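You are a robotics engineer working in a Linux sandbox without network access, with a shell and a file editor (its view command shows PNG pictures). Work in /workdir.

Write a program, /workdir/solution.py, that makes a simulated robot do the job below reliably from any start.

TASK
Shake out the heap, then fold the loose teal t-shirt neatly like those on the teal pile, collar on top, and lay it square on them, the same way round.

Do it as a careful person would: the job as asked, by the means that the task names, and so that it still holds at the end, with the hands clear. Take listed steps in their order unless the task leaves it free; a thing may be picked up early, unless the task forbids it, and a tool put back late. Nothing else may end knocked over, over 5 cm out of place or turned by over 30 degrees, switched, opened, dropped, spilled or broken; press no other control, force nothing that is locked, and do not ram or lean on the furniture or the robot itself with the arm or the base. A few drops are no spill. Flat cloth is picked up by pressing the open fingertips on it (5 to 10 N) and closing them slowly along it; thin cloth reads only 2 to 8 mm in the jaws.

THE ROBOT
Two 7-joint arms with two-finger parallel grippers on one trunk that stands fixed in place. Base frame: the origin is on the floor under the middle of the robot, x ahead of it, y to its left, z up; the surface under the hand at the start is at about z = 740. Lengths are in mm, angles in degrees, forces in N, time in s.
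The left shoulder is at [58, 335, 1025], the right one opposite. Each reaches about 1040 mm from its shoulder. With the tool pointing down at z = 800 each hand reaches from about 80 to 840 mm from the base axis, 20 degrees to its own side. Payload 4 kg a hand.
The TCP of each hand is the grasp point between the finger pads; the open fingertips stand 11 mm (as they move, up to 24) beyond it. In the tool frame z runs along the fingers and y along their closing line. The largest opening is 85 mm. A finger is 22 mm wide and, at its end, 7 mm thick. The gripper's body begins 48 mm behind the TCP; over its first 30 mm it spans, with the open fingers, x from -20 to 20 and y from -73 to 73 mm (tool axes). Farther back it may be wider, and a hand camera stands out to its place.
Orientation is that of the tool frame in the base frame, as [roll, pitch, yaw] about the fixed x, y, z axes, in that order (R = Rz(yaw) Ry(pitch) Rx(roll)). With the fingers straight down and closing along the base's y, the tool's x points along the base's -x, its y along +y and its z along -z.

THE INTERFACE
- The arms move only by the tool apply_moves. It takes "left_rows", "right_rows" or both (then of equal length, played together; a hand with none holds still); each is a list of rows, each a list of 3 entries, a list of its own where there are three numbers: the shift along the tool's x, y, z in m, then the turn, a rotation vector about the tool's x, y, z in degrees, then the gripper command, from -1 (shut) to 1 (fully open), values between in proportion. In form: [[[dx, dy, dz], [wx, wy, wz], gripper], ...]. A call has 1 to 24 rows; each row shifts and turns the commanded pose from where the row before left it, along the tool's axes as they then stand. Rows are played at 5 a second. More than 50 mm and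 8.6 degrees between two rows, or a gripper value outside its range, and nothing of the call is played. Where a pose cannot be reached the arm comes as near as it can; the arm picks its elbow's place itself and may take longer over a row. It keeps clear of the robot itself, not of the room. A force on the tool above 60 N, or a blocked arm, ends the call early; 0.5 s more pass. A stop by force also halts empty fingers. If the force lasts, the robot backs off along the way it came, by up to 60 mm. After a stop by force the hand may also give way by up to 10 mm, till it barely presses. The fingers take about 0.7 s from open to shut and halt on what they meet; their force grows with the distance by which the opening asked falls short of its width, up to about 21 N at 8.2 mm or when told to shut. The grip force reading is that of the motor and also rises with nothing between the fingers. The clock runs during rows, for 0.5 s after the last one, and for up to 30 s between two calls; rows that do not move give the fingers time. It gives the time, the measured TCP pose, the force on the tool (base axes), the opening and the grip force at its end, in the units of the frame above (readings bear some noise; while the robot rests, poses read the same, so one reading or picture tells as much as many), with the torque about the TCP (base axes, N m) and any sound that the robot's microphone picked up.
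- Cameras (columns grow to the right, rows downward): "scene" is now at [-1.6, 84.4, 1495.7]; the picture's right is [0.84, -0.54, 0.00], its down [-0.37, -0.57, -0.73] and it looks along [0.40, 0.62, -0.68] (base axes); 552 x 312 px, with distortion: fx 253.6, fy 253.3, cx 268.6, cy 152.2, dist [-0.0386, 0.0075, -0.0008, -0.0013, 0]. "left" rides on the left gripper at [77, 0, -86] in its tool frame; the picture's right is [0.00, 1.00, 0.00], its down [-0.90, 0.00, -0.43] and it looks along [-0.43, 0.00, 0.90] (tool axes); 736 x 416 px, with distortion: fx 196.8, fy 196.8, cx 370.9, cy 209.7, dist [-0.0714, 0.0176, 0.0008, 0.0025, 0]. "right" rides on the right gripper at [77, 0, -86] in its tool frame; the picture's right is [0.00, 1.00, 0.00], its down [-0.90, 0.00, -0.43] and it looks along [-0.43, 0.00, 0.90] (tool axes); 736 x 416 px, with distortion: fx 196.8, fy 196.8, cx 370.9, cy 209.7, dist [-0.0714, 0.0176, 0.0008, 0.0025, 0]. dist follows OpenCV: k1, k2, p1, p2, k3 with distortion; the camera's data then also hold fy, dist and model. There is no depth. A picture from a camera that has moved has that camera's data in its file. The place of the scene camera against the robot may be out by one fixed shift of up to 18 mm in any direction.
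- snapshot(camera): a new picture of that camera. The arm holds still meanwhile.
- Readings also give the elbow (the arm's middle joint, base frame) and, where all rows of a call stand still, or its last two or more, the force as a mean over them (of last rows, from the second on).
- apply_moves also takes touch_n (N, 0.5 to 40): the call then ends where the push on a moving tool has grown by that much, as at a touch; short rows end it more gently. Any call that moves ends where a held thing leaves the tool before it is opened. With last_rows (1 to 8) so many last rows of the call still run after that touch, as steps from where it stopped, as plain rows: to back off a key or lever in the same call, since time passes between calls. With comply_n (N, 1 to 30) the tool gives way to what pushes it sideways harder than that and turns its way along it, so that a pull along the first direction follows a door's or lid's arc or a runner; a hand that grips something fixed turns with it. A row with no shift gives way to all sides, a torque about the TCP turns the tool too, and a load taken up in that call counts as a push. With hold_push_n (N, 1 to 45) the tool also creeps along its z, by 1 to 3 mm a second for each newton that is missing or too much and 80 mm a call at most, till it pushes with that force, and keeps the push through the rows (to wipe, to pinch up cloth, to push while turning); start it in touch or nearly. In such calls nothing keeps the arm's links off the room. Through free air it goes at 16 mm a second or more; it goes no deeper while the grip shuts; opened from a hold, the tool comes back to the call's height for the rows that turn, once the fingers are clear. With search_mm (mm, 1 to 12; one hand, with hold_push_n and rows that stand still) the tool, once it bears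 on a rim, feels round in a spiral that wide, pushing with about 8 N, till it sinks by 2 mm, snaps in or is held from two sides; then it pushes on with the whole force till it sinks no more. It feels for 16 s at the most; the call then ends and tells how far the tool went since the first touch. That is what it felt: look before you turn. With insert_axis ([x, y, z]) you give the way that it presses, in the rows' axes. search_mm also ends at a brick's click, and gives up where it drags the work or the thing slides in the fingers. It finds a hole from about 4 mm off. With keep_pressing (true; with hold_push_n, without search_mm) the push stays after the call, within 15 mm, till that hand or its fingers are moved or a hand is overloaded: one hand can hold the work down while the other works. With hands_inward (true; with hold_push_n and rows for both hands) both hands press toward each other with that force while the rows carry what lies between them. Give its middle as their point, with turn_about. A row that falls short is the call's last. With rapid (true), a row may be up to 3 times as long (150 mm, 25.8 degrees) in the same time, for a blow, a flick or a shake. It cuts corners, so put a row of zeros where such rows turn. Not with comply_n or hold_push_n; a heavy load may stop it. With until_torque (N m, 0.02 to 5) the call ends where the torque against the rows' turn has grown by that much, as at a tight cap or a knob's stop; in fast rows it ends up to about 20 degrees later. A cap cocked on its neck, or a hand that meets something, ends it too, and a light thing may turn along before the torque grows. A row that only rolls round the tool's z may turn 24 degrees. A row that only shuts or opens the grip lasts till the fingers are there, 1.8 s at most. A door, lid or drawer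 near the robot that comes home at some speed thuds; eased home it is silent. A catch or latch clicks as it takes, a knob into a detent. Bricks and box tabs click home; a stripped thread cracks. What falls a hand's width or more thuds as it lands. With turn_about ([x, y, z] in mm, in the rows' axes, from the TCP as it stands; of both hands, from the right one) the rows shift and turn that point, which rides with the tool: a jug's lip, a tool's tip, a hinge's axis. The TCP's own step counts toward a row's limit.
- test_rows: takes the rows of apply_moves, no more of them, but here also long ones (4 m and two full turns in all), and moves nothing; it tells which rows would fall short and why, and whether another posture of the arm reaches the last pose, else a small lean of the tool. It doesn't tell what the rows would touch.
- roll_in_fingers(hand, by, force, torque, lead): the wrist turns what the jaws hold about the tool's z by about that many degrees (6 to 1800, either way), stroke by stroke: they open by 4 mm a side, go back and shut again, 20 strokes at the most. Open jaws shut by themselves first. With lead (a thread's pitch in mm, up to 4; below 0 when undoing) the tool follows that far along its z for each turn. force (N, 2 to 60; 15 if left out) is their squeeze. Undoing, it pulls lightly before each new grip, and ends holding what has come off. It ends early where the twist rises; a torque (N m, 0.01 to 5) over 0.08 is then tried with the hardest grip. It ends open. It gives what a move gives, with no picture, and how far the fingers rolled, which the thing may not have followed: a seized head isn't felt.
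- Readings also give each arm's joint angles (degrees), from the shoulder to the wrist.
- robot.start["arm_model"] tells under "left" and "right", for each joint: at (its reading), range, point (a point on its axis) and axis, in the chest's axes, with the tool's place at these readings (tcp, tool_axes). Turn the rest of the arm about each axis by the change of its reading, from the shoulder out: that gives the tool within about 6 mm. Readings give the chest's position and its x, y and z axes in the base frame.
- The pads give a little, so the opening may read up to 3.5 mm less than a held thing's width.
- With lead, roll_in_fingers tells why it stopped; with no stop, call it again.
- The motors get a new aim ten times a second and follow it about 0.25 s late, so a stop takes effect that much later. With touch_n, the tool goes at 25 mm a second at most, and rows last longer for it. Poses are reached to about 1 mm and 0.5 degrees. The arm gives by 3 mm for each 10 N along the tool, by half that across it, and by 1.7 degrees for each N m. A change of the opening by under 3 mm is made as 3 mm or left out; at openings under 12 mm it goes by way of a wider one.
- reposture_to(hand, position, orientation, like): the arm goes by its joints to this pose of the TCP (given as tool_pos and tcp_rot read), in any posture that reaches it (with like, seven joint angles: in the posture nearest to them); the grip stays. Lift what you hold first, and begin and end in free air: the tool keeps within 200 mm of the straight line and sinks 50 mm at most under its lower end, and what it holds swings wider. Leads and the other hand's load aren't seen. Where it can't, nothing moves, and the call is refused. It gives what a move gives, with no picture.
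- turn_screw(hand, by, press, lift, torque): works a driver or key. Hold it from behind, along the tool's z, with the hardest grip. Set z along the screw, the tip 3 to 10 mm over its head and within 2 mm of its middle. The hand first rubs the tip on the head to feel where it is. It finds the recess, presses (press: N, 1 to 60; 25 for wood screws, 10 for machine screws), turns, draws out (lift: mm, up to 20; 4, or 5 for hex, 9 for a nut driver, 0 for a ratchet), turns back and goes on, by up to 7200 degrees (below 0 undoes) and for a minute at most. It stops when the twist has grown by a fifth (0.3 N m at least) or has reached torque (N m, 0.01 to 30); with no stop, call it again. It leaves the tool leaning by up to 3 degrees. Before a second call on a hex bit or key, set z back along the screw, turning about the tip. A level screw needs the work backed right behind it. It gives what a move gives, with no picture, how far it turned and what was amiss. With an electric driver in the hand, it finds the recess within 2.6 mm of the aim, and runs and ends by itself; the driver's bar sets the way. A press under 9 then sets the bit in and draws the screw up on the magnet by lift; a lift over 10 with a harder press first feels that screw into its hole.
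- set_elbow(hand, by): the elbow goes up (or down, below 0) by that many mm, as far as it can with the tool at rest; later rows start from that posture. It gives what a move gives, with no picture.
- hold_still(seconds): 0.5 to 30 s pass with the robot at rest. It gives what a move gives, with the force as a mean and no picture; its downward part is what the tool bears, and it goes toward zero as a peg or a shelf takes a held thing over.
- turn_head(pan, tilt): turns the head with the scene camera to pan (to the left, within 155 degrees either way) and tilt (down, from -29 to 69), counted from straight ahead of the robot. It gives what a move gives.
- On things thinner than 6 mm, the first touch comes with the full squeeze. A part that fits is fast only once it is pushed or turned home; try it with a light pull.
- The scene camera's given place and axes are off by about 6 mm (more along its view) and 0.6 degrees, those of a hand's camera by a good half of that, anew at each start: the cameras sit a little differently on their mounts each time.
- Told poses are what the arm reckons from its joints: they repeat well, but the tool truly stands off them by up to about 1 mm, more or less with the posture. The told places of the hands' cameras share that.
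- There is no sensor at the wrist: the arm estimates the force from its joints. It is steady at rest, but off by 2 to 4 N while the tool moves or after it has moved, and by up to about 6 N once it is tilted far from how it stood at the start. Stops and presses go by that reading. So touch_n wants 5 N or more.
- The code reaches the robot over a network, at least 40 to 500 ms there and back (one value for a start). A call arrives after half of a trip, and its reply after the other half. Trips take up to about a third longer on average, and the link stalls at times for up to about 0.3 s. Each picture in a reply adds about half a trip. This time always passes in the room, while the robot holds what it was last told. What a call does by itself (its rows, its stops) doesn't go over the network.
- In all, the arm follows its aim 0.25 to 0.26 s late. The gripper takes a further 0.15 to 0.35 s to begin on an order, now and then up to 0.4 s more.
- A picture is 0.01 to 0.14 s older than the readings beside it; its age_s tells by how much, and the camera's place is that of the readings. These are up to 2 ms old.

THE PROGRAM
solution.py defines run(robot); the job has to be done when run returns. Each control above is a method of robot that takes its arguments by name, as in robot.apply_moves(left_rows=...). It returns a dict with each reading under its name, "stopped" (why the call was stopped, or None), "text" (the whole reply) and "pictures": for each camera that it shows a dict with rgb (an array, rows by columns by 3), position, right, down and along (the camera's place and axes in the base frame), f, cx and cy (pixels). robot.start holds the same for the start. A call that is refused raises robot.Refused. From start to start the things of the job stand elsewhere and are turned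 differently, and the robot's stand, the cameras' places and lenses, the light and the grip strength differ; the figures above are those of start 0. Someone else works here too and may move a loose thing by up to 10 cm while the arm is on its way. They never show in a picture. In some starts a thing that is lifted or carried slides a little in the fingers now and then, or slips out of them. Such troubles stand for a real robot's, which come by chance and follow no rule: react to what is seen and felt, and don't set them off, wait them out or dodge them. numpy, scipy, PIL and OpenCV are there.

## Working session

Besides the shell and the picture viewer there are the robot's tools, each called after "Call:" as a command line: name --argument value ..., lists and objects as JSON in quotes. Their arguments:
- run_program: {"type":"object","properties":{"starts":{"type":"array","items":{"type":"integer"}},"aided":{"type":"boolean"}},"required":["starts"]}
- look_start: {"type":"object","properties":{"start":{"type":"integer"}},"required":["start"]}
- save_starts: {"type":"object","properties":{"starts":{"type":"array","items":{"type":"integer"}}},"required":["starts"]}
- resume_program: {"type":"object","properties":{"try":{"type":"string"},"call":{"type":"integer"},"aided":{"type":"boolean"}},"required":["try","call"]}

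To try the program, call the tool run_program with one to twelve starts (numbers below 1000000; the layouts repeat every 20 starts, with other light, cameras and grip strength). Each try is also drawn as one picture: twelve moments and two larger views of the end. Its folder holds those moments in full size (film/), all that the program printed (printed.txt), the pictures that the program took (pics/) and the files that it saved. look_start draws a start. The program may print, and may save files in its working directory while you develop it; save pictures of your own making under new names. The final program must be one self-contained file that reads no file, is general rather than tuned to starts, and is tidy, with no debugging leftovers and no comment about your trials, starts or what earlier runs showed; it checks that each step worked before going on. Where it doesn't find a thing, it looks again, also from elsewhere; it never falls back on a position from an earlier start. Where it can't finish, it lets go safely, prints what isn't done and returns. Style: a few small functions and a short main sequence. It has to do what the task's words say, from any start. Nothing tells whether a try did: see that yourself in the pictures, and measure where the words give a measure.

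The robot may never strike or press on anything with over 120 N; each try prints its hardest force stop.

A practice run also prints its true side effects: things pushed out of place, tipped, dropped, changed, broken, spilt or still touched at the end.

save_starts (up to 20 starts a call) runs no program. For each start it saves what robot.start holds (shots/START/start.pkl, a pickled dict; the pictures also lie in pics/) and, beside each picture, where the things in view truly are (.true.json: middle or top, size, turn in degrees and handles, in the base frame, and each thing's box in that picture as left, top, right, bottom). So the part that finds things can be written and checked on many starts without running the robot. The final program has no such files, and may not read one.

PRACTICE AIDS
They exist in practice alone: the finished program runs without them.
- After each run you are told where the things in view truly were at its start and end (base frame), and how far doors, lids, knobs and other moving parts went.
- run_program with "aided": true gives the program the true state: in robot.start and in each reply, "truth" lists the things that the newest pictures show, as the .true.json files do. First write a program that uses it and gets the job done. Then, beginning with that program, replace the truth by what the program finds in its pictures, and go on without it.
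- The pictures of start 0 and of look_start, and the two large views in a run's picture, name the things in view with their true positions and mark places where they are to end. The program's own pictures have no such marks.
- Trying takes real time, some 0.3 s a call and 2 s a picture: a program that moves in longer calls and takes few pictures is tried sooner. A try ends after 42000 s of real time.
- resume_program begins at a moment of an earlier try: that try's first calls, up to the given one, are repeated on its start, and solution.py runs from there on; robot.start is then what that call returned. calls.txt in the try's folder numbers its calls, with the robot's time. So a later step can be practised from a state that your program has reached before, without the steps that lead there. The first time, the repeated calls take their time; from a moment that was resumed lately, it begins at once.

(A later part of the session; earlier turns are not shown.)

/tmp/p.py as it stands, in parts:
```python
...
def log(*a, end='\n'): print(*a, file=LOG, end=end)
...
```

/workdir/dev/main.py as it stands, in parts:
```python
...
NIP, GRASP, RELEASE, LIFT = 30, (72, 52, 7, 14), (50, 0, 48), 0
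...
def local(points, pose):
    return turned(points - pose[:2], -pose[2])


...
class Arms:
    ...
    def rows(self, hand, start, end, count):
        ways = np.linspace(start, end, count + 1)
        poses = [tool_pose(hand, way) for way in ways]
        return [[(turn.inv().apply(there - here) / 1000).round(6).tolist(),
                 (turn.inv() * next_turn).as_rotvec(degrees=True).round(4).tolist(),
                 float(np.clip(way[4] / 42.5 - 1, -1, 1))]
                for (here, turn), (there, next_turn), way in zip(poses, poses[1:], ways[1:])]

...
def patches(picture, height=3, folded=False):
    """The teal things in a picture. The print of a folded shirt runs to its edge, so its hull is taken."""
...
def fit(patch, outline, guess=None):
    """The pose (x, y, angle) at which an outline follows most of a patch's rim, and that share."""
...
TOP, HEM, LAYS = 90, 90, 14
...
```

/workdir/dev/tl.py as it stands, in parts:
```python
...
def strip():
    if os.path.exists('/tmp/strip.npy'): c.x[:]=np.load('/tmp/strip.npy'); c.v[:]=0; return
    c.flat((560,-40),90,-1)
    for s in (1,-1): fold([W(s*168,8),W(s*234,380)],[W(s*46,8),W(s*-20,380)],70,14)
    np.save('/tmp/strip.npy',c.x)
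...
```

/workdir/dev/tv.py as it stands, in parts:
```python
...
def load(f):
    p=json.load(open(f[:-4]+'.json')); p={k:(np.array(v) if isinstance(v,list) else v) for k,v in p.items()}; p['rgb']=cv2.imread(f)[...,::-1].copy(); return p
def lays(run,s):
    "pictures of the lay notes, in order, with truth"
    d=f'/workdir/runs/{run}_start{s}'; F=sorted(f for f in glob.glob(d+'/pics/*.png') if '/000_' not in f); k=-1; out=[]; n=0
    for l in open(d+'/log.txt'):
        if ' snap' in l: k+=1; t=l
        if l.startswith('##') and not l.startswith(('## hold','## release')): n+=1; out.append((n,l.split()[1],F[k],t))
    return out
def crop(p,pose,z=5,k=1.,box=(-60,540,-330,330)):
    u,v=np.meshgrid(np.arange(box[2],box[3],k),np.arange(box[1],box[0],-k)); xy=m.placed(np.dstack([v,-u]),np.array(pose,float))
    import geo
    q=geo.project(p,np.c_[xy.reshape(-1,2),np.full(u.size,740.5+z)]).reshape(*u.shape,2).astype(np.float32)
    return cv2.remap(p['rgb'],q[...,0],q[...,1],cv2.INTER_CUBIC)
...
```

View /tmp/b.jpg

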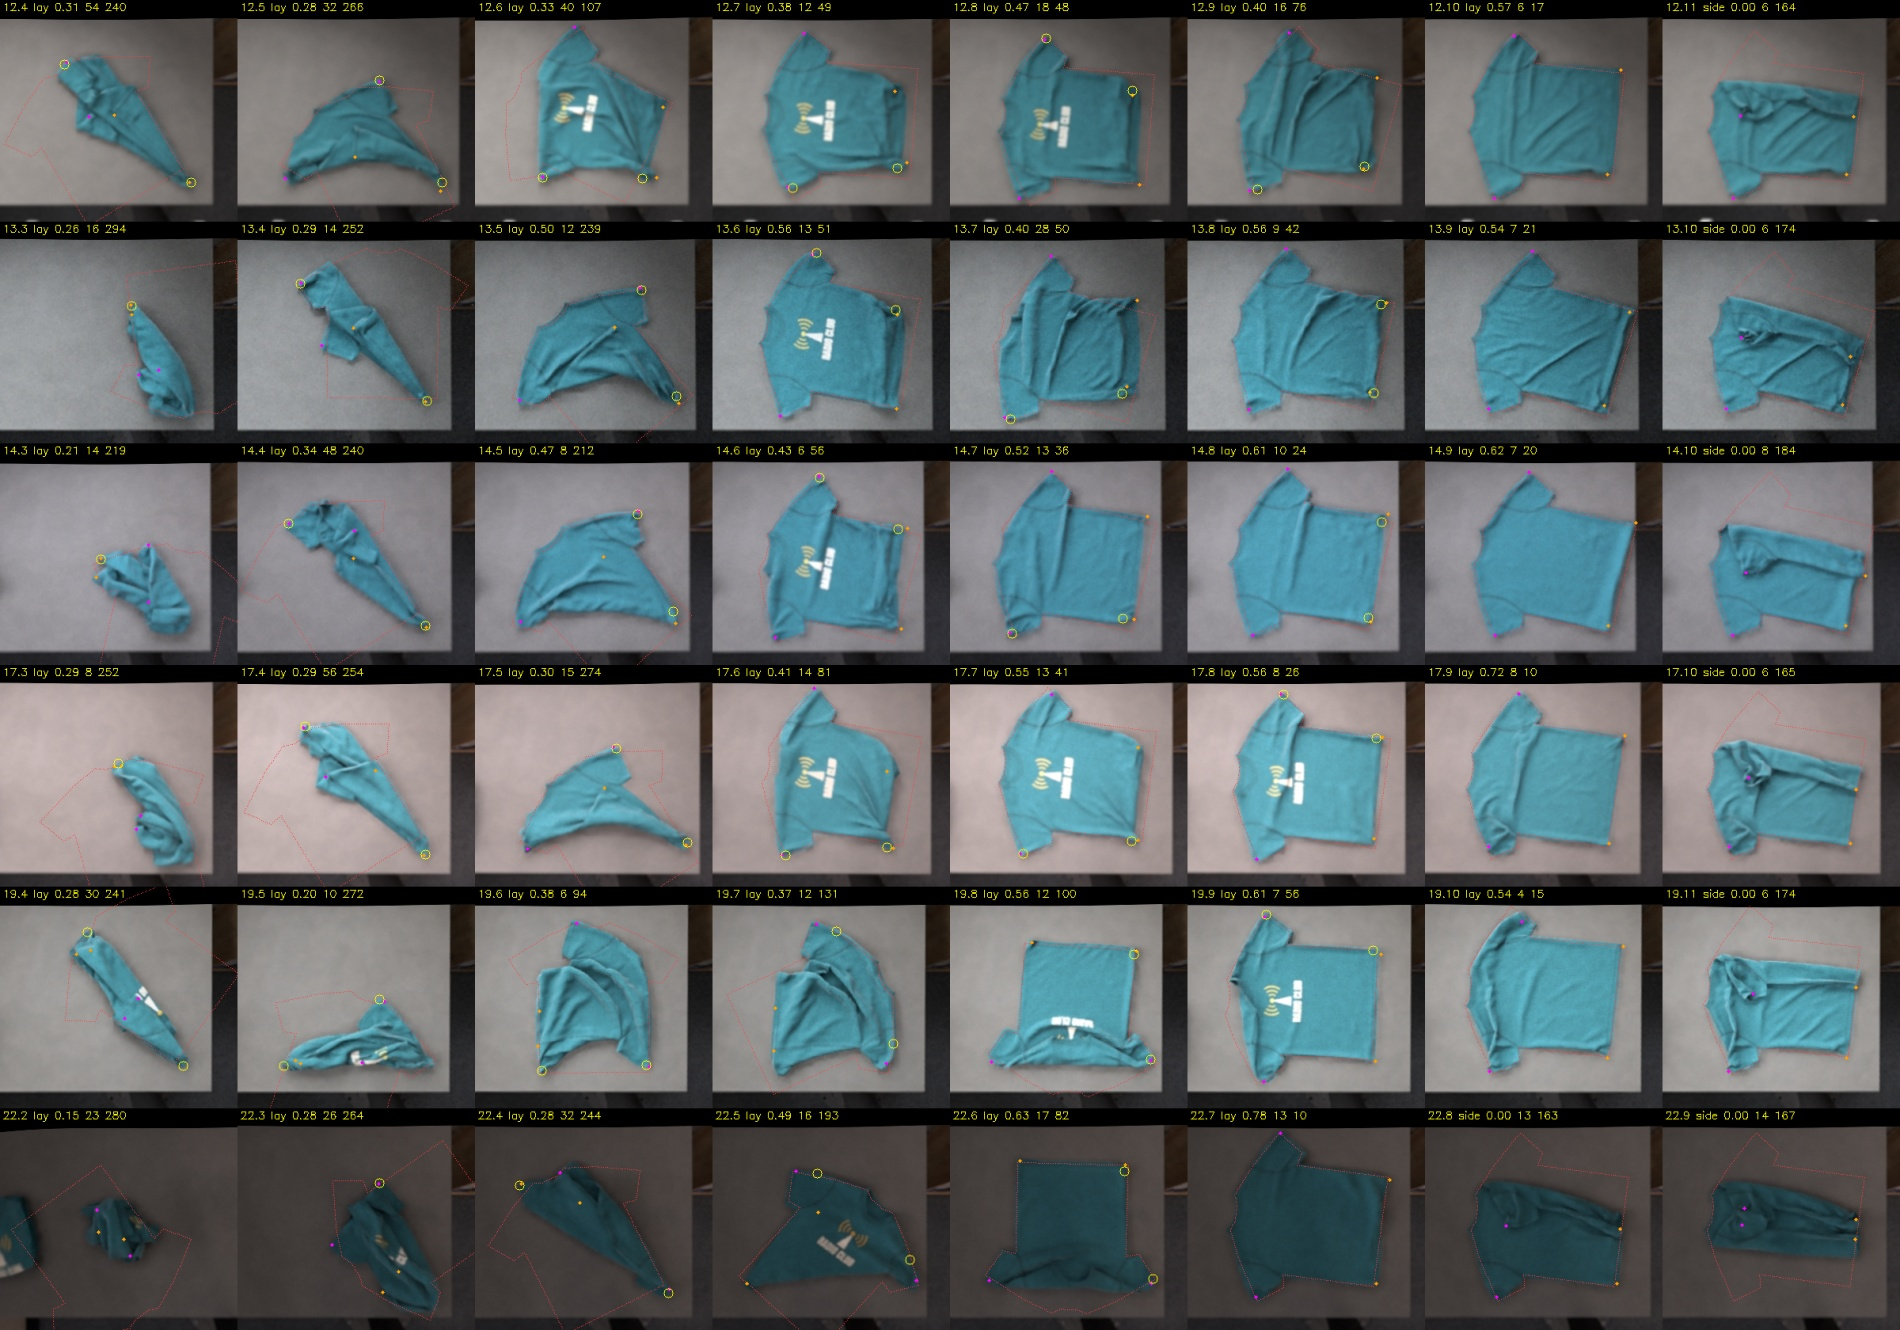

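View /tmp/a.jpg

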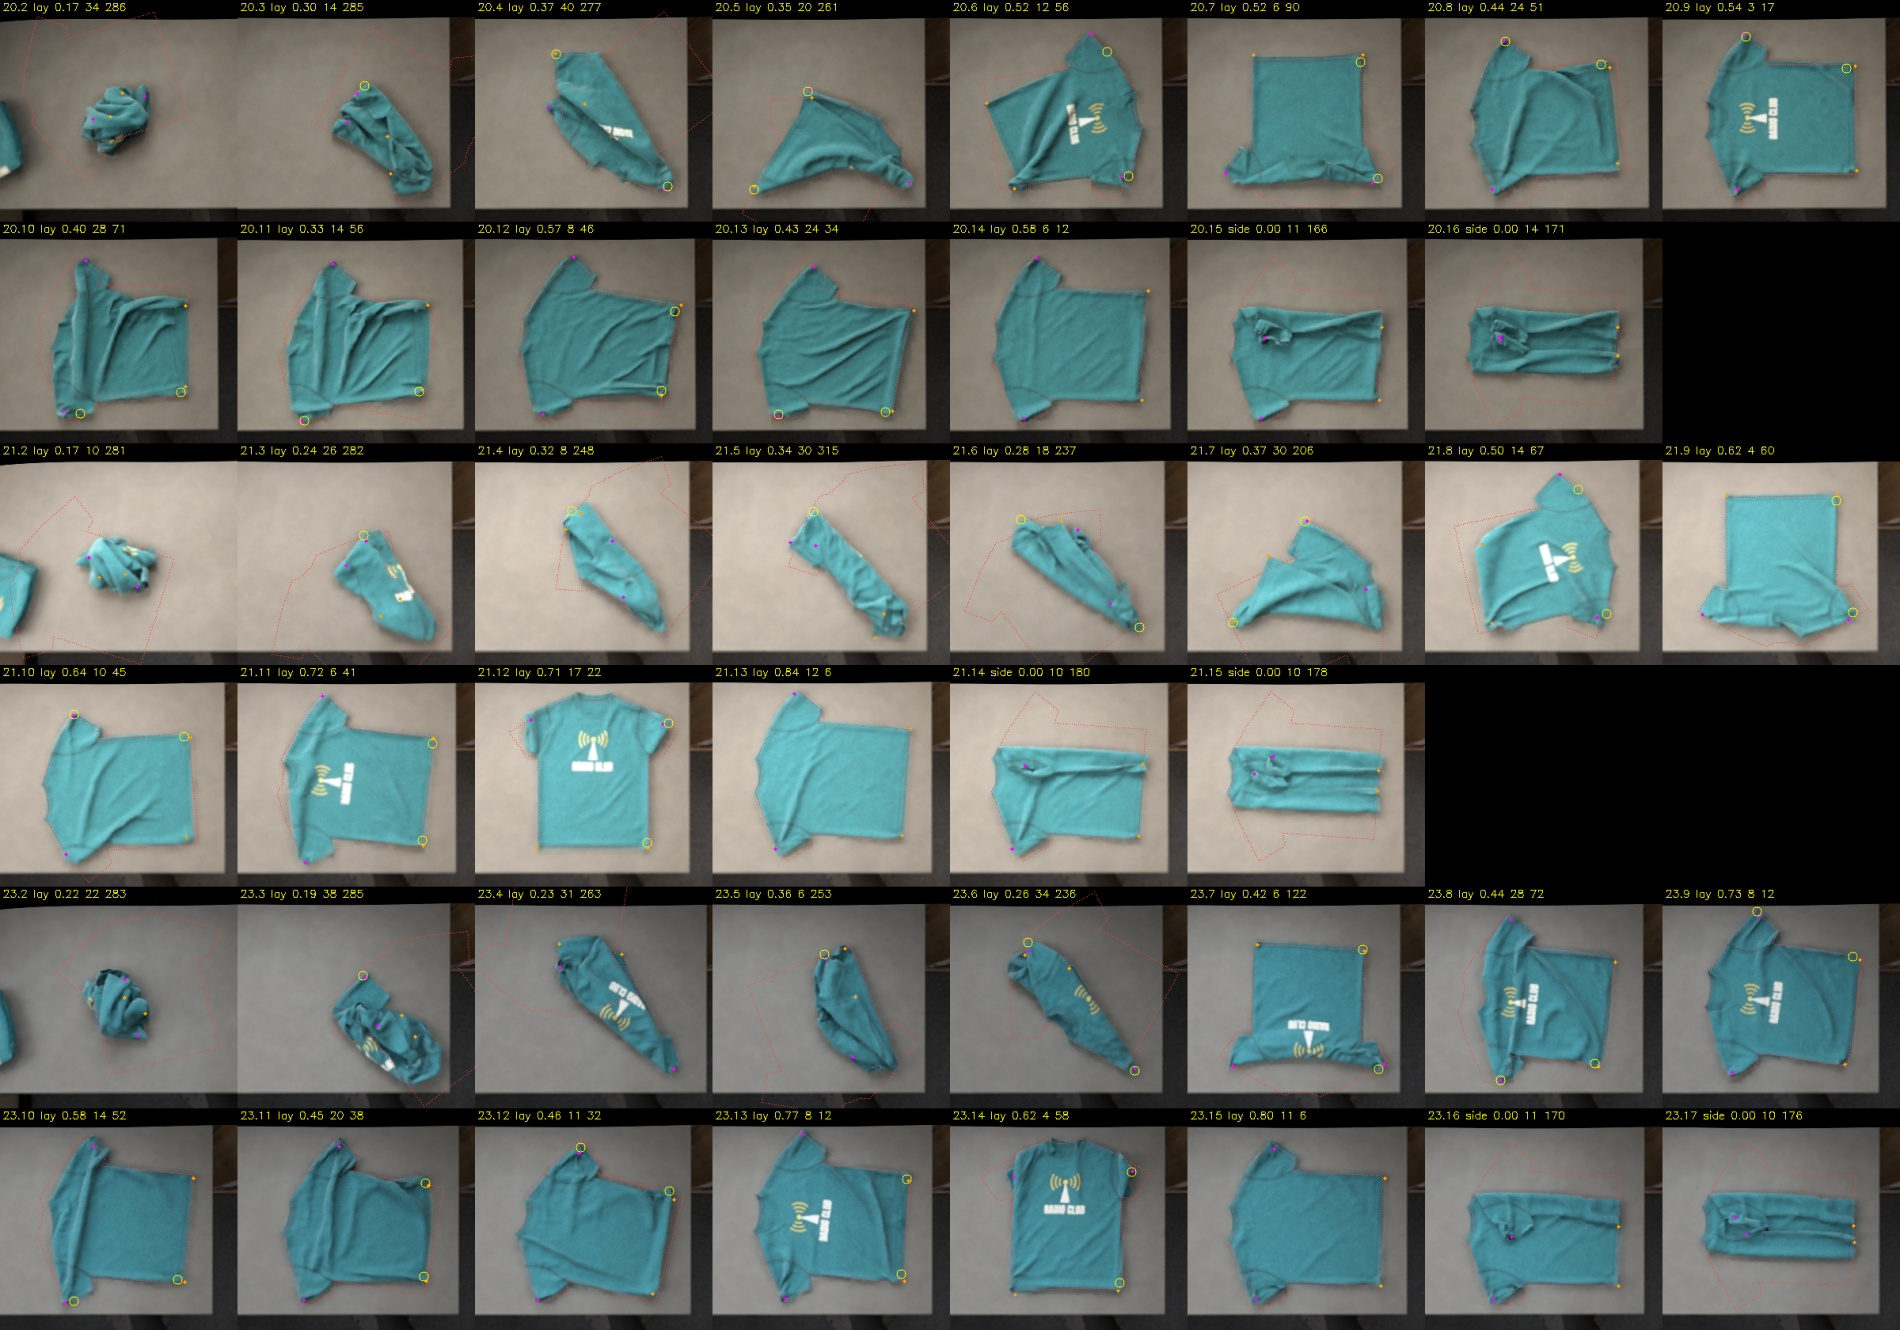

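```bash
cd /workdir/dev
cat > rel2.py <<'E'
import re,sys,numpy as np,glob
run=sys.argv[1]; rows=[]; miss=0; tot=0
for d in sorted(glob.glob(f'/workdir/runs/{run}_start*')):
    s=d.split('start')[1]; hold=None; rel=None; T0=None; n=1; prev=None
    for l in open(d+'/log.txt'):
        if l.startswith('FLAT'): break
        if ' snap' in l and 'truth' in l:
            q=re.search(r"truth (\[.*?\]) neck",l); T=np.array([list(map(float,x.split())) for x in eval(q[1])])
        if l.startswith('## hold'): hold=l[8:].split('[')[0].strip(); E=[np.array(list(map(float,x.split()))) for x in eval(re.search(r'\[.*\]',l)[0])]; T0=T; rel=None
        if l.startswith('## release'):
            c=[np.array(list(map(float,x.split()))) for x in eval(re.search(r'\[.*\]',l)[0])]; kv=dict((k,float(v)) for k,v in re.findall(r'(\w+)=([-\d.]+)',l)); rel=(c,kv); tot+=1
            if not c[2].any(): miss+=1; print('miss',s,n,hold,kv['nip'])
        if l.startswith('## lay'):
            n+=1; k=dict((k,float(v)) for k,v in re.findall(r'(\w+)=([-\d.]+)',l))
            if rel and hold.startswith('side') and rel[0][2].any():
                c,kv=rel; S=min(T0[2:],key=lambda t:np.linalg.norm(t[:2]-E[0])); H=min(T0[:2],key=lambda t:np.linalg.norm(t[:2]-E[1]))
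                rows.append((np.linalg.norm(c[0]-c[1]),'%s.%d %-7s nip %d  apart %d offS %d offH %d | prev score %.2f short %d | score %.2f short %d yoke %d area %d'%(s,n,hold,kv['nip'],np.linalg.norm(E[0]-E[1]),np.linalg.norm(S[:2]-E[0]),np.linalg.norm(H[:2]-E[1]),prev['score'],prev['short'],k['score'],k['short'],k['yoke'],k['area']/1000)))
            prev=k
for r in sorted(rows): print('%d'%r[0],r[1])
print(miss,tot)
E
python rel2.py 012
```

```text
356 16.9 side 1  nip 26  apart 348 offS 19 offH 21 | prev score 0.63 short 96 | score 0.56 short 28 yoke 2 area 160
356 17.7 side -1 nip 26  apart 320 offS 14 offH 20 | prev score 0.41 short 80 | score 0.55 short 40 yoke 6 area 156
356 17.8 side -1 nip 26  apart 344 offS 11 offH 21 | prev score 0.55 short 40 | score 0.56 short 26 yoke 8 area 162
356 18.14 side 1  nip 36  apart 336 offS 14 offH 21 | prev score 0.61 short 25 | score 0.55 short 68 yoke 68 area 148
356 19.10 side 1  nip 26  apart 354 offS 8 offH 27 | prev score 0.61 short 56 | score 0.54 short 15 yoke 15 area 160
356 20.10 side 1  nip 36  apart 331 offS 12 offH 28 | prev score 0.54 short 17 | score 0.40 short 71 yoke 71 area 141
356 20.9 side -1 nip 26  apart 309 offS 6 offH 30 | prev score 0.44 short 51 | score 0.54 short 17 yoke 17 area 160
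356 23.13 side -1 nip 36  apart 310 offS 17 offH 31 | prev score 0.46 short 32 | score 0.77 short 12 yoke 2 area 170
358 12.10 side 1  nip 26  apart 343 offS 27 offH 6 | prev score 0.40 short 75 | score 0.57 short 16 yoke 8 area 162
358 12.7 side -1 nip 26  apart 314 offS 3 offH 46 | prev score 0.33 short 107 | score 0.38 short 49 yoke 13 area 146
358 12.8 side -1 nip 26  apart 334 offS 16 offH 34 | prev score 0.38 short 49 | score 0.47 short 48 yoke 4 area 153
358 12.9 side 1  nip 36  apart 317 offS 7 offH 16 | prev score 0.47 short 48 | score 0.40 short 75 yoke 5 area 146
358 13.6 side -1 nip 26  apart 352 offS 9 offH 22 | prev score 0.50 short 239 | score 0.56 short 50 yoke 4 area 157
358 13.7 side 1  nip 36  apart 306 offS 13 offH 17 | prev score 0.56 short 50 | score 0.40 short 50 yoke 37 area 149
358 14.6 side -1 nip 26  apart 326 offS 10 offH 38 | prev score 0.47 short 211 | score 0.43 short 55 yoke 30 area 150
358 14.8 side 1  nip 26  apart 352 offS 9 offH 35 | prev score 0.52 short 35 | score 0.61 short 24 yoke 4 area 165
358 15.12 side 1  nip 36  apart 329 offS 5 offH 26 | prev score 0.53 short 48 | score 0.52 short 47 yoke -2 area 155
358 15.14 side 1  nip 36  apart 319 offS 0 offH 35 | prev score 0.50 short 64 | score 0.49 short 43 yoke -2 area 155
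358 15.7 side -1 nip 36  apart 326 offS 10 offH 25 | prev score 0.39 short 54 | score 0.49 short 50 yoke 2 area 153
358 15.8 side 1  nip 36  apart 293 offS 9 offH 19 | prev score 0.49 short 50 | score 0.56 short 33 yoke 2 area 162
358 16.11 side 1  nip 36  apart 341 offS 3 offH 31 | prev score 0.53 short 22 | score 0.48 short 43 yoke 21 area 150
358 16.12 side -1 nip 26  apart 309 offS 3 offH 38 | prev score 0.48 short 43 | score 0.54 short 72 yoke 72 area 151
358 16.13 side 1  nip 26  apart 325 offS 8 offH 28 | prev score 0.54 short 72 | score 0.59 short 79 yoke 79 area 146
358 17.9 side 1  nip 36  apart 320 offS 12 offH 21 | prev score 0.56 short 26 | score 0.72 short 9 yoke 9 area 168
358 18.10 side 1  nip 26  apart 357 offS 15 offH 30 | prev score 0.49 short 89 | score 0.53 short 18 yoke 18 area 160
358 18.12 side -1 nip 36  apart 340 offS 10 offH 17 | prev score 0.52 short 39 | score 0.56 short 48 yoke 48 area 158
358 18.13 side -1 nip 26  apart 344 offS 26 offH 17 | prev score 0.56 short 48 | score 0.61 short 25 yoke 25 area 163
358 19.9 side -1 nip 26  apart 337 offS 1 offH 12 | prev score 0.56 short 99 | score 0.61 short 56 yoke 56 area 158
358 20.11 side -1 nip 36  apart 323 offS 54 offH 22 | prev score 0.40 short 71 | score 0.33 short 55 yoke 41 area 145
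358 20.14 side 1  nip 36  apart 336 offS 3 offH 23 | prev score 0.43 short 33 | score 0.58 short 12 yoke 12 area 163
358 21.10 side 1  nip 36  apart 358 offS 27 offH 18 | prev score 0.62 short 60 | score 0.64 short 45 yoke 45 area 161
358 21.11 side -1 nip 36  apart 353 offS 4 offH 19 | prev score 0.64 short 45 | score 0.72 short 40 yoke 40 area 166
358 22.7 side 1  nip 36  apart 352 offS 14 offH 19 | prev score 0.63 short 82 | score 0.78 short 10 yoke 2 area 176
358 23.10 side 1  nip 36  apart 331 offS 14 offH 25 | prev score 0.73 short 12 | score 0.58 short 52 yoke 52 area 156
358 23.11 side 1  nip 36  apart 333 offS 30 offH 24 | prev score 0.58 short 52 | score 0.45 short 37 yoke 2 area 155
358 23.15 side 1  nip 26  apart 350 offS 5 offH 26 | prev score 0.62 short 58 | score 0.80 short 5 yoke 5 area 171
358 23.9 side -1 nip 26  apart 301 offS 2 offH 16 | prev score 0.44 short 71 | score 0.73 short 12 yoke 5 area 168
360 13.8 side 1  nip 26  apart 360 offS 18 offH 26 | prev score 0.40 short 50 | score 0.56 short 41 yoke 4 area 159
360 14.7 side 1  nip 26  apart 294 offS 8 offH 29 | prev score 0.43 short 55 | score 0.52 short 35 yoke 17 area 160
360 16.14 side 1  nip 36  apart 361 offS 12 offH 27 | prev score 0.59 short 79 | score 0.58 short 31 yoke 4 area 161
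362 15.10 side 1  nip 26  apart 361 offS 2 offH 28 | prev score 0.53 short 32 | score 0.59 short 55 yoke 2 area 158
366 18.11 side 1  nip 36  apart 367 offS 19 offH 15 | prev score 0.53 short 18 | score 0.52 short 39 yoke 39 area 154
372 20.12 side 1  nip 36  apart 373 offS 8 offH 12 | prev score 0.33 short 55 | score 0.57 short 46 yoke 11 area 157
372 20.8 side 1  nip 36  apart 373 offS 23 offH 24 | prev score 0.52 short 89 | score 0.44 short 51 yoke 51 area 151
376 18.15 side 1  nip 36  apart 375 offS 20 offH 36 | prev score 0.55 short 68 | score 0.62 short 36 yoke 6 area 159
382 21.13 side 1  nip 26  apart 381 offS 18 offH 19 | prev score 0.71 short 22 | score 0.84 short 5 yoke 5 area 172
0 119
```

```bash
cd /workdir/dev; cat > /tmp/t.py <<'E'
import sys,re; sys.path.insert(0,'/workdir/dev')
import tv,cv2,numpy as np
m=tv.m; R=[]
for a in sys.argv[2:]:
    s,n=map(int,a.split('.')); e=[x for x in tv.lays(sys.argv[1],s) if x[0]==n][0]; p=tv.load(e[2]); P=max(m.patches(p),key=lambda q:q.area); pose,_=m.fit(P,m.SHIRT)
    K=1.25; box=(-30,500,-285,285); im=tv.crop(p,pose,4,K,box).astype(np.float32); im=np.clip((im-np.percentile(im,2)*.7)*(150/np.median(im)),0,255).astype(np.uint8)
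    px=lambda q:np.int32(np.c_[-box[2]-q[:,1],box[1]-q[:,0]]/K)
    for a_,b in zip(m.SHIRT,np.roll(m.SHIRT,1,0)):
        for q in px(np.linspace(a_,b,2+int(np.linalg.norm(a_-b)/5))): im[q[1],q[0]]=255,60,60
    q=re.search(r"truth (\[.*?\]) neck (\S+ \S+ \S+)",e[3])
    if q:
        c=np.array([list(map(float,x.split())) for x in eval(q[1])+[q[2]]])
        for i,r in enumerate(px(m.local(c[:,:2],pose))): cv2.circle(im,tuple(map(int,r)),2,(255,255,0),-1); cv2.putText(im,'%d'%(c[i,2]-740),(int(r[0])+4,int(r[1])),0,.4,(255,255,0))
    cv2.putText(im,a,(5,20),0,.6,(255,255,0)); R.append(im)
R+=[R[0]*0]*(-len(R)%4); cv2.imwrite('/tmp/a.jpg',np.vstack([np.hstack(R[i:i+4]) for i in range(0,len(R),4)])[...,::-1])
E
cp /tmp/t.py lv.py; python lv.py 012 13.8 13.9 15.8 15.9 15.10 15.11 16.14 16.15 20.12 20.13 16.9 16.10 16.13 18.15 21.10 23.14
```

```text
(no output)
```

View /tmp/a.jpg

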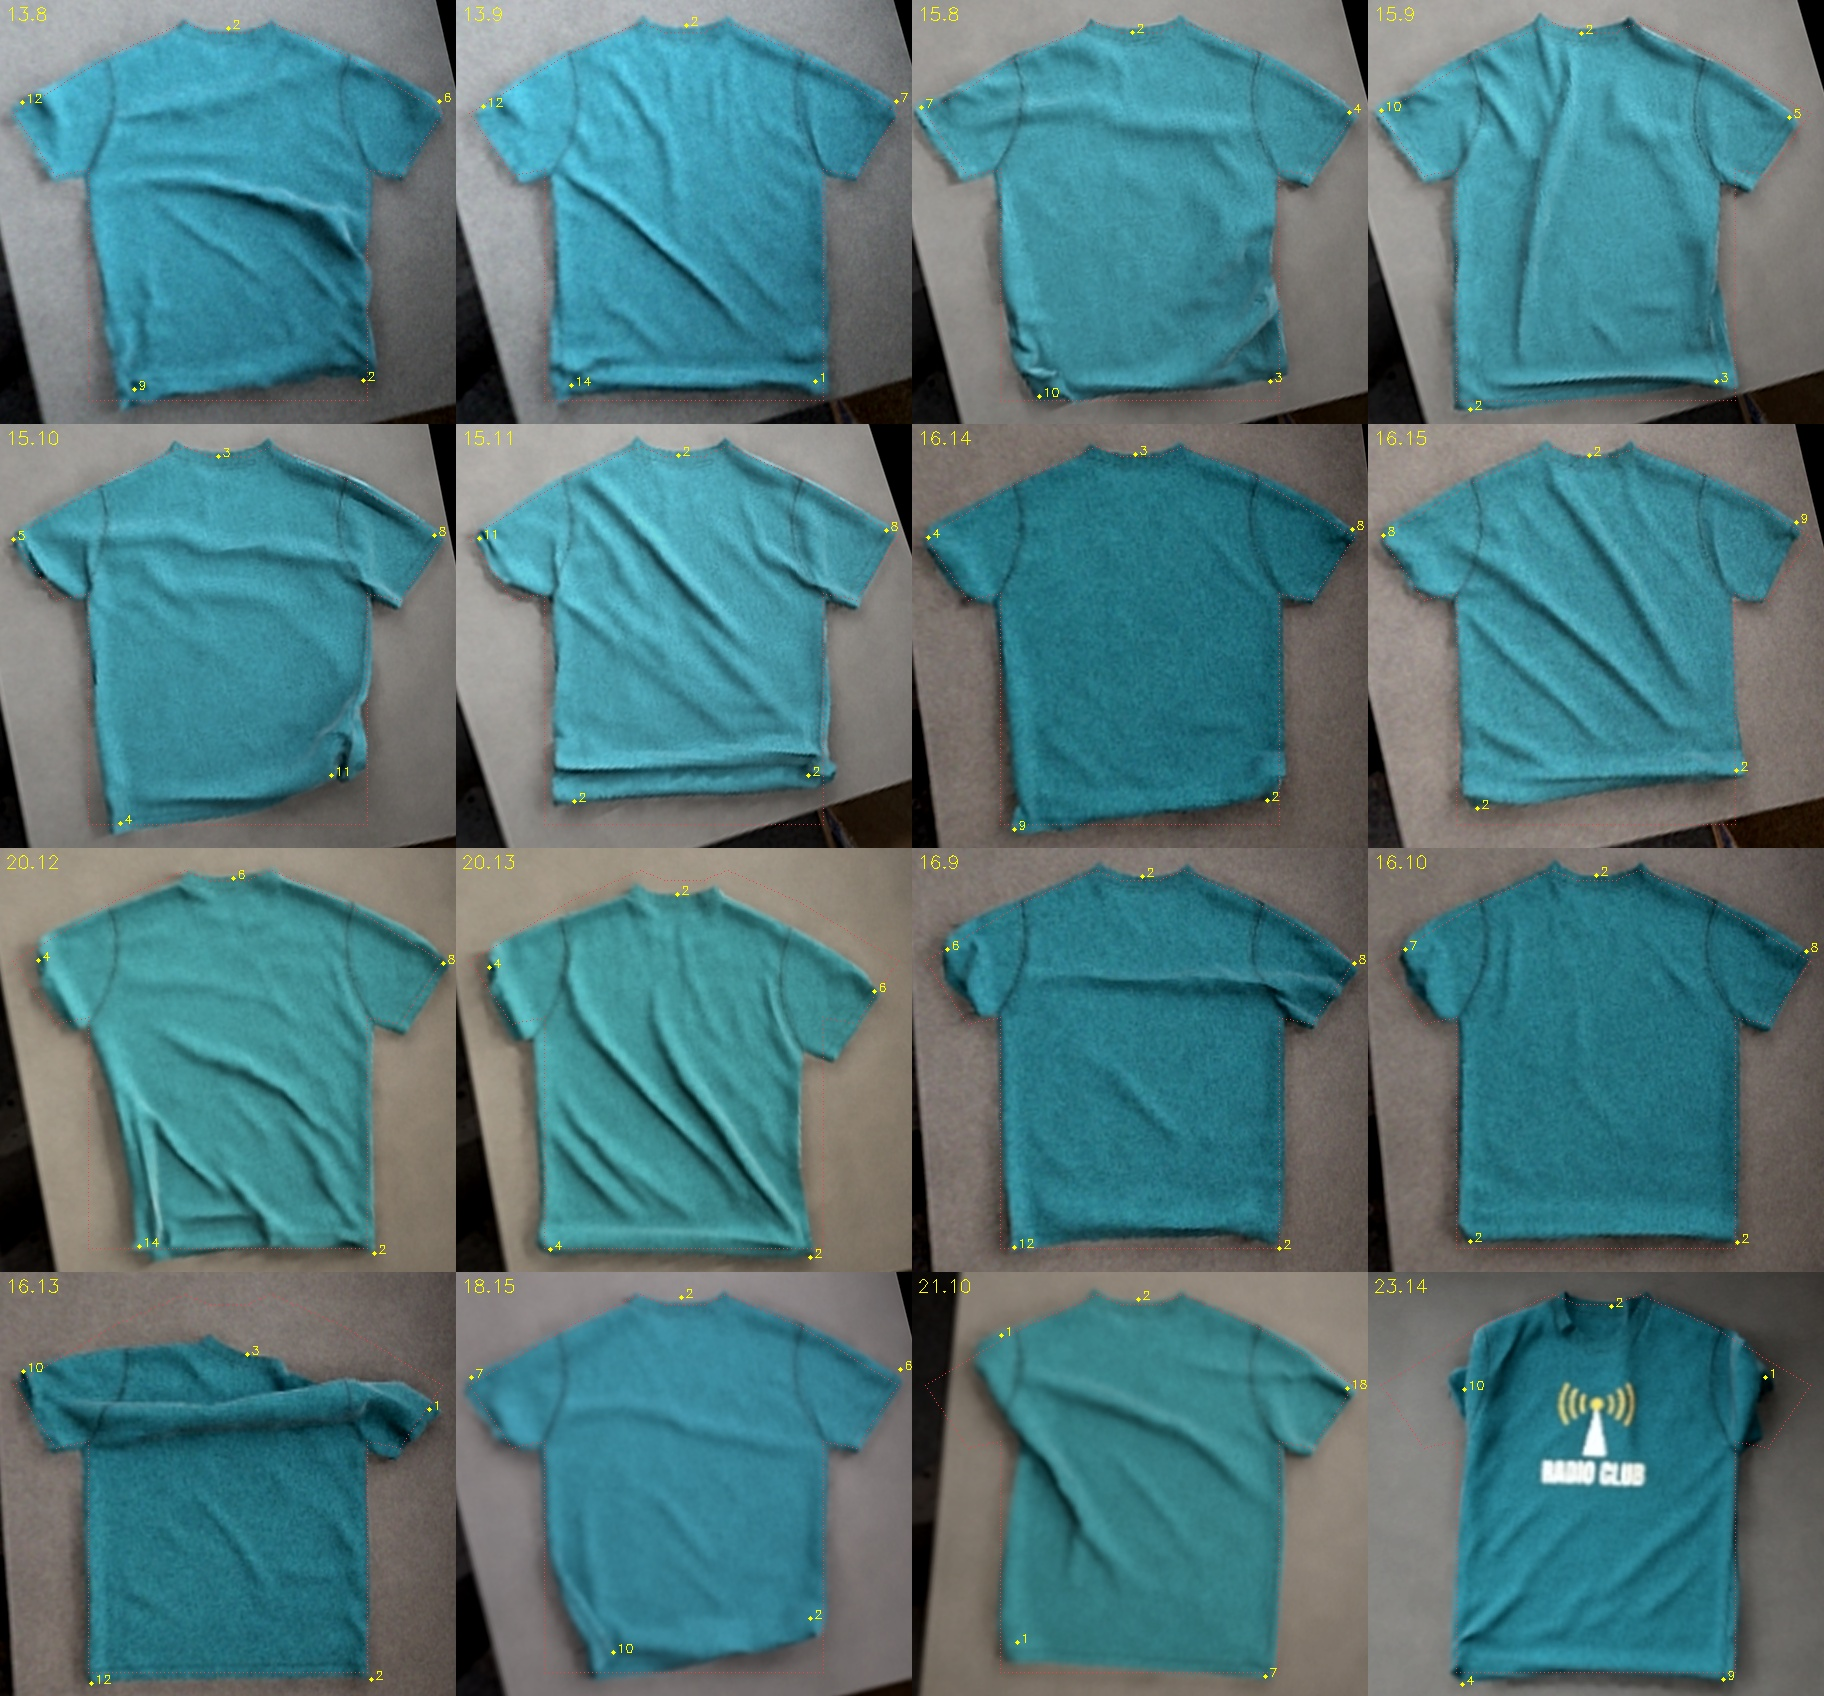

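```bash
cd /workdir/dev
for s in 12 13 14 15 17 19 20 21 22 23; do echo $s far $((s%6)) near $(((s+3)%6)) $(grep -A1 '^## side' ../runs/012_start$s/log.txt | grep sides | tail -1); done; K=.9 python fin.py 012 strip 12 13 14 15 17 19 20 21 22 23
```

```text
12 far 0 near 3 sides ['-99 58', '-103 68', '-109 76', '-105 83', '-99 87']
13 far 1 near 4 sides ['-79 64', '-96 77', '-98 90', '-95 99', '-93 100']
14 far 2 near 5 sides ['-82 92', '-91 100', '-88 104', '-85 106', '-77 106']
15 far 3 near 0 sides ['-86 98', '-88 96', '-87 95', '-94 93', '-88 93']
17 far 5 near 2 sides ['-82 103', '-83 107', '-94 109', '-100 110', '-96 107']
19 far 1 near 4 sides ['-98 84', '-101 86', '-98 91', '-93 94', '-100 100']
20 far 2 near 5 sides ['-115 74', '-100 84', '-99 90', '-101 95', '-100 100']
21 far 3 near 0 sides ['-94 90', '-96 95', '-94 99', '-90 98', '-86 101']
22 far 4 near 1 sides ['-57 84', '-84 93', '-101 98', '-105 97', '-102 102']
23 far 5 near 2 sides ['-95 88', '-98 92', '-102 92', '-100 92', '-96 86']
```

View /tmp/a.jpg

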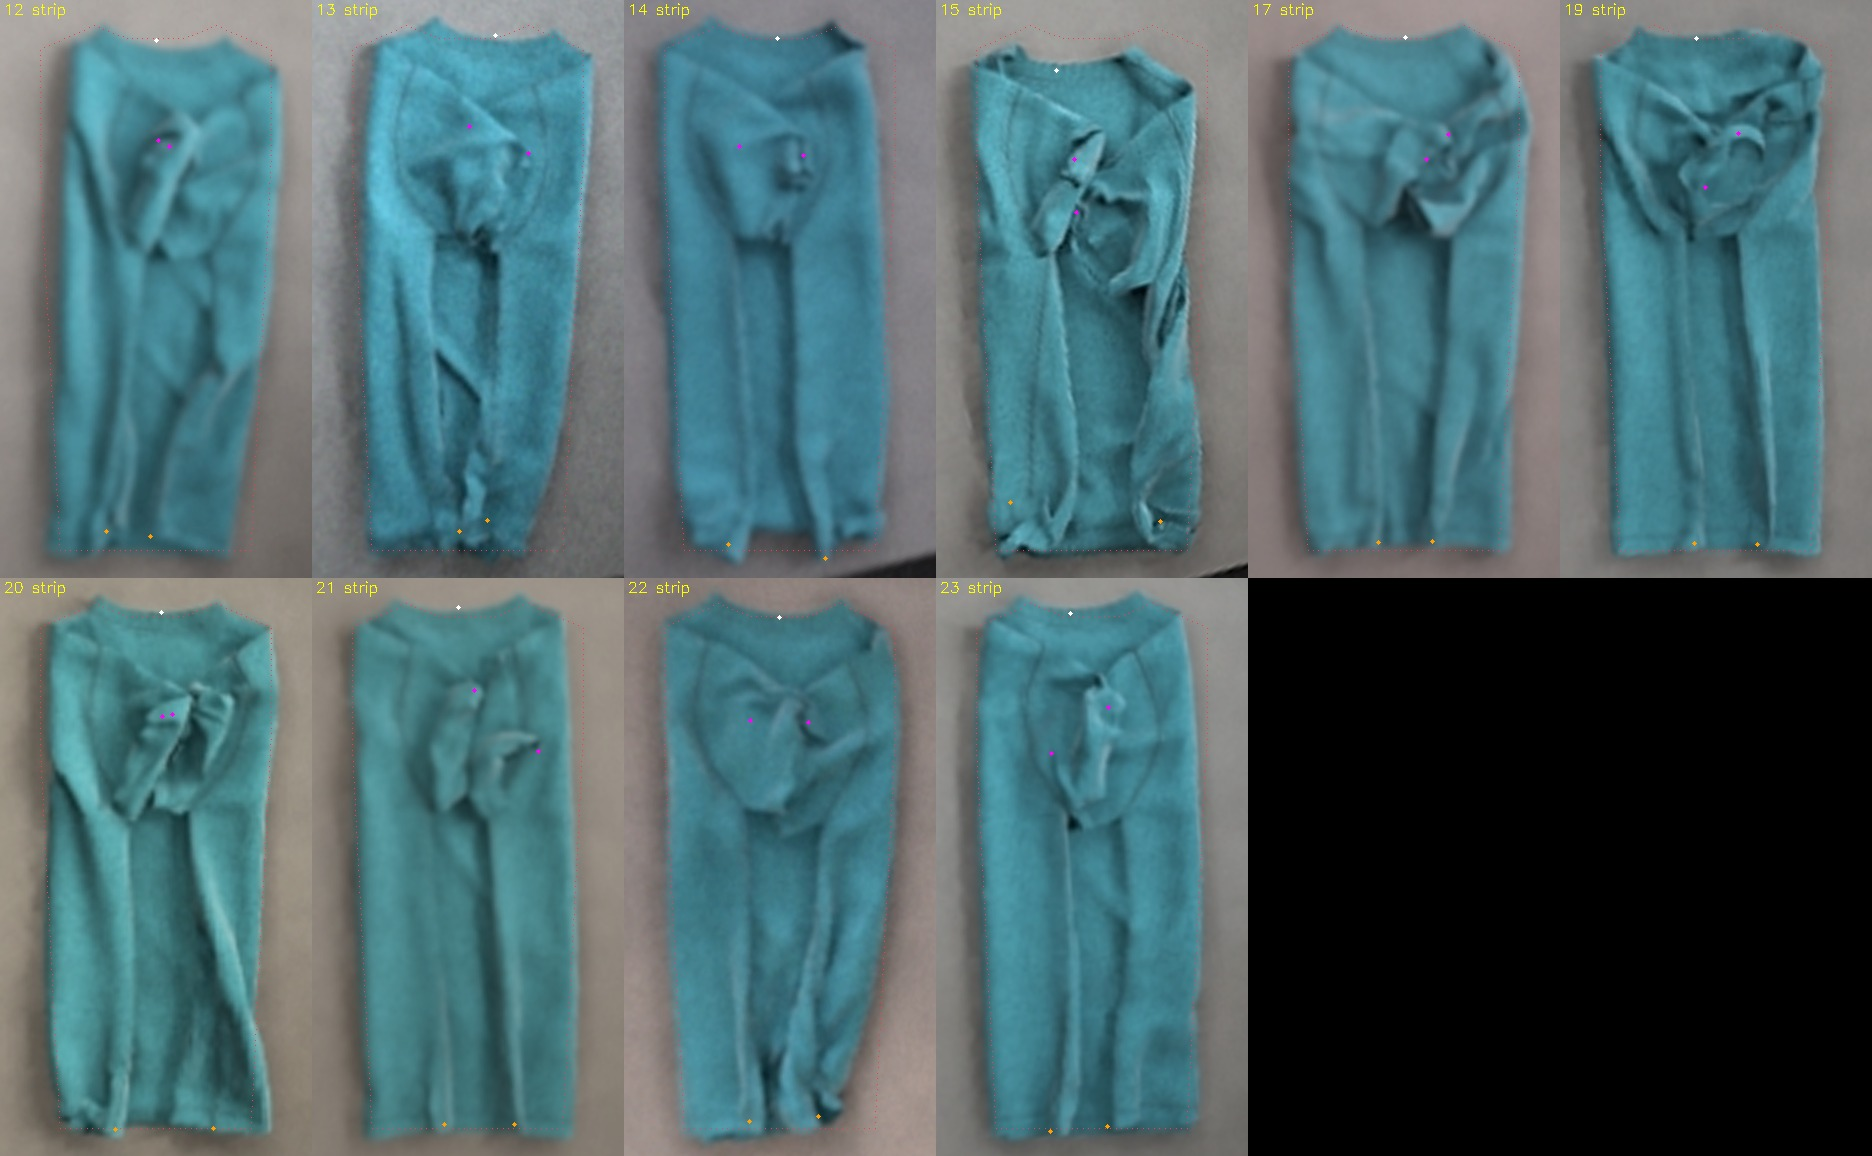

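```bash
cd /workdir/dev
cat > /tmp/t.py <<'E'
import glob,cv2,numpy as np,sys
rows=[]
for s in (23,17,14,15,21):
    F=sorted(glob.glob(f'/workdir/runs/012_start{s}/pics/*.png'))[-6:-2]
    ims=[cv2.imread(f) for f in F]
    ims=[np.clip(i*(125/np.median(i)),0,255).astype(np.uint8) for i in ims]
    r=[ims[0][40:400,130:610],ims[1][40:400,130:610]]+[cv2.resize(i[60:240,110:350],None,fx=2,fy=2,interpolation=cv2.INTER_CUBIC) for i in ims[2:]]
    r=np.hstack(r); cv2.putText(r,str(s),(5,20),0,.7,(0,255,255)); rows.append(r)
cv2.imwrite('/tmp/a.jpg',np.vstack(rows))
E
python /tmp/t.py; tail -32 ../runs/012_start23/log.txt | grep -v snap | cut -c1-190
```

```text
c169  4 real 7 dt 2.4 t 442 | L 522 498 894 F -1 -1 -1 w 85.2 q -8 34 19 91 -13 58 -49 
c170  7 real 6 dt 2.3 t 445 | L 475 350 1080 F 0 -2 0 w 85.2 q -2 16 0 81 0 85 3 | R 520 -130 980 F -1 -1 0 w 84.8 q 16 30 -12 79 6 72 -29 
## work 495 351 -15  score=0.00 out=4.39 short=8.39 z=33.00 x0=-122.49 x1=112.02 y0=-104.86 y1=107.52
   sides ['-97 96', '-104 104', '-102 107']
c172  8 real 21 dt 3.9 t 448 | L 614 164 797 F 0 0 1 w 64.0 q 11 55 -3 67 -7 65 -8 | R 457 169 798 F 0 -2 0 w 64.0 q 56 57 -5 62 21 61 -67 
c173  3 real 25 dt 1.5 t 450 | L 616 165 766 F 1 0 2 w 64.0 q 10 58 -3 67 -7 62 -8 | R 455 165 766 F -1 -2 0 w 64.0 q 56 60 -5 64 21 58 -68 
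c174  7 real 78 dt 2.2 t 452 | L 617 136 772 F -1 4 6 w 6.5 q 13 58 -3 65 -7 63 -10 | R 455 135 771 F 1 2 2 w 6.8 q 54 56 -4 71 22 53 -68 
c175  1 real 47 dt 1.3 t 454 | L 616 133 794 F -2 0 -1 w 6.0 q 13 56 -3 64 -7 66 -11 | R 454 134 795 F -1 -1 -1 w 6.8 q 54 54 -5 71 21 56 -67 
c178  8 real 89 dt 4.4 t 458 | L 612 -45 971 F 1 -1 -1 w 6.0 q 24 48 -6 49 -12 76 -25 | R 453 -53 972 F -1 -1 -2 w 6.5 q 28 20 -14 98 13 52 -46 
c179  18 real 148 dt 5.3 t 463 | L 382 461 1018 F -1 0 -2 w 5.2 q -6 15 21 96 -5 81 -46 | R 334 306 1017 F -1 -1 -1 w 6.0 q 54 46 -32 51 26 70 -2 
c181  10 real 90 dt 3.5 t 467 | L 574 411 822 F -1 1 2 w 5.2 q 1 43 16 89 -14 51 -55 | R 530 256 825 F -1 1 2 w 6.5 q 41 63 -29 51 32 54 12 
## release  ['573 411', '535 261', '97 -25'] sweep=52.00 rise=0.00 opening=48.00 h=58.22 nip=36.00
c183  8 real 96 dt 3.6 t 470 | L 623 467 945 F 0 0 1 w 48.0 q -5 42 18 65 -12 75 -54 | R 580 172 945 F -2 1 -1 w 48.0 q 32 52 -31 52 29 63 20 
c184  8 real 8 dt 3.3 t 474 | L 470 351 1080 F 0 -1 0 w 85.2 q -2 16 2 81 0 86 3 | R 520 -128 982 F 0 -2 -2 w 84.8 q 13 31 -18 79 10 72 -32 
## laid 495 351 -15  score=0.00 out=23.18 short=13.18 z=52.00 x0=-134.76 x1=119.32 y0=-118.35 y1=102.68
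   sides ['-117 93', '-106 100', '-97 102']
c186  8 real 6 dt 3.3 t 477 | L 456 205 828 F 0 0 1 w 85.2 q 50 37 41 110 -25 43 -71 
c187  4 real 22 dt 2.4 t 479 | L 464 227 758 F -1 0 -1 w 85.2 q 41 44 33 114 -32 31 -63 
c188  24 real 134 dt 5.8 t 485 | L 510 737 766 F 1 -12 14 w 86.8 q -22 59 37 74 -32 55 -44 
c189  4 real 26 dt 1.3 t 486 | L 510 716 820 F -1 0 0 w 85.2 q -18 53 39 76 -30 59 -46 
   NOTE stopped in row 3 (left hand): the held thing left the tool; the commanded pose is now the measured one
c190  2 real 4 dt 1.3 t 488 | L 515 711 898 F 1 0 0 w 85.2 q -17 48 41 70 -26 68 -49 
c191  10 real 7 dt 3.6 t 491 | L 450 854 1080 F -2 -1 -3 w 85.2 q -46 37 16 50 -11 78 59 | R 520 -131 981 F -1 0 0 w 84.8 q 12 31 -18 79 10 72 -31 
## back 476 856 15  score=0.00 out=29.97 short=12.39 z=52.00 x0=-135.83 x1=123.44 y0=-126.32 y1=102.01
   sides ['-124 86', '-114 96', '-103 101']
```

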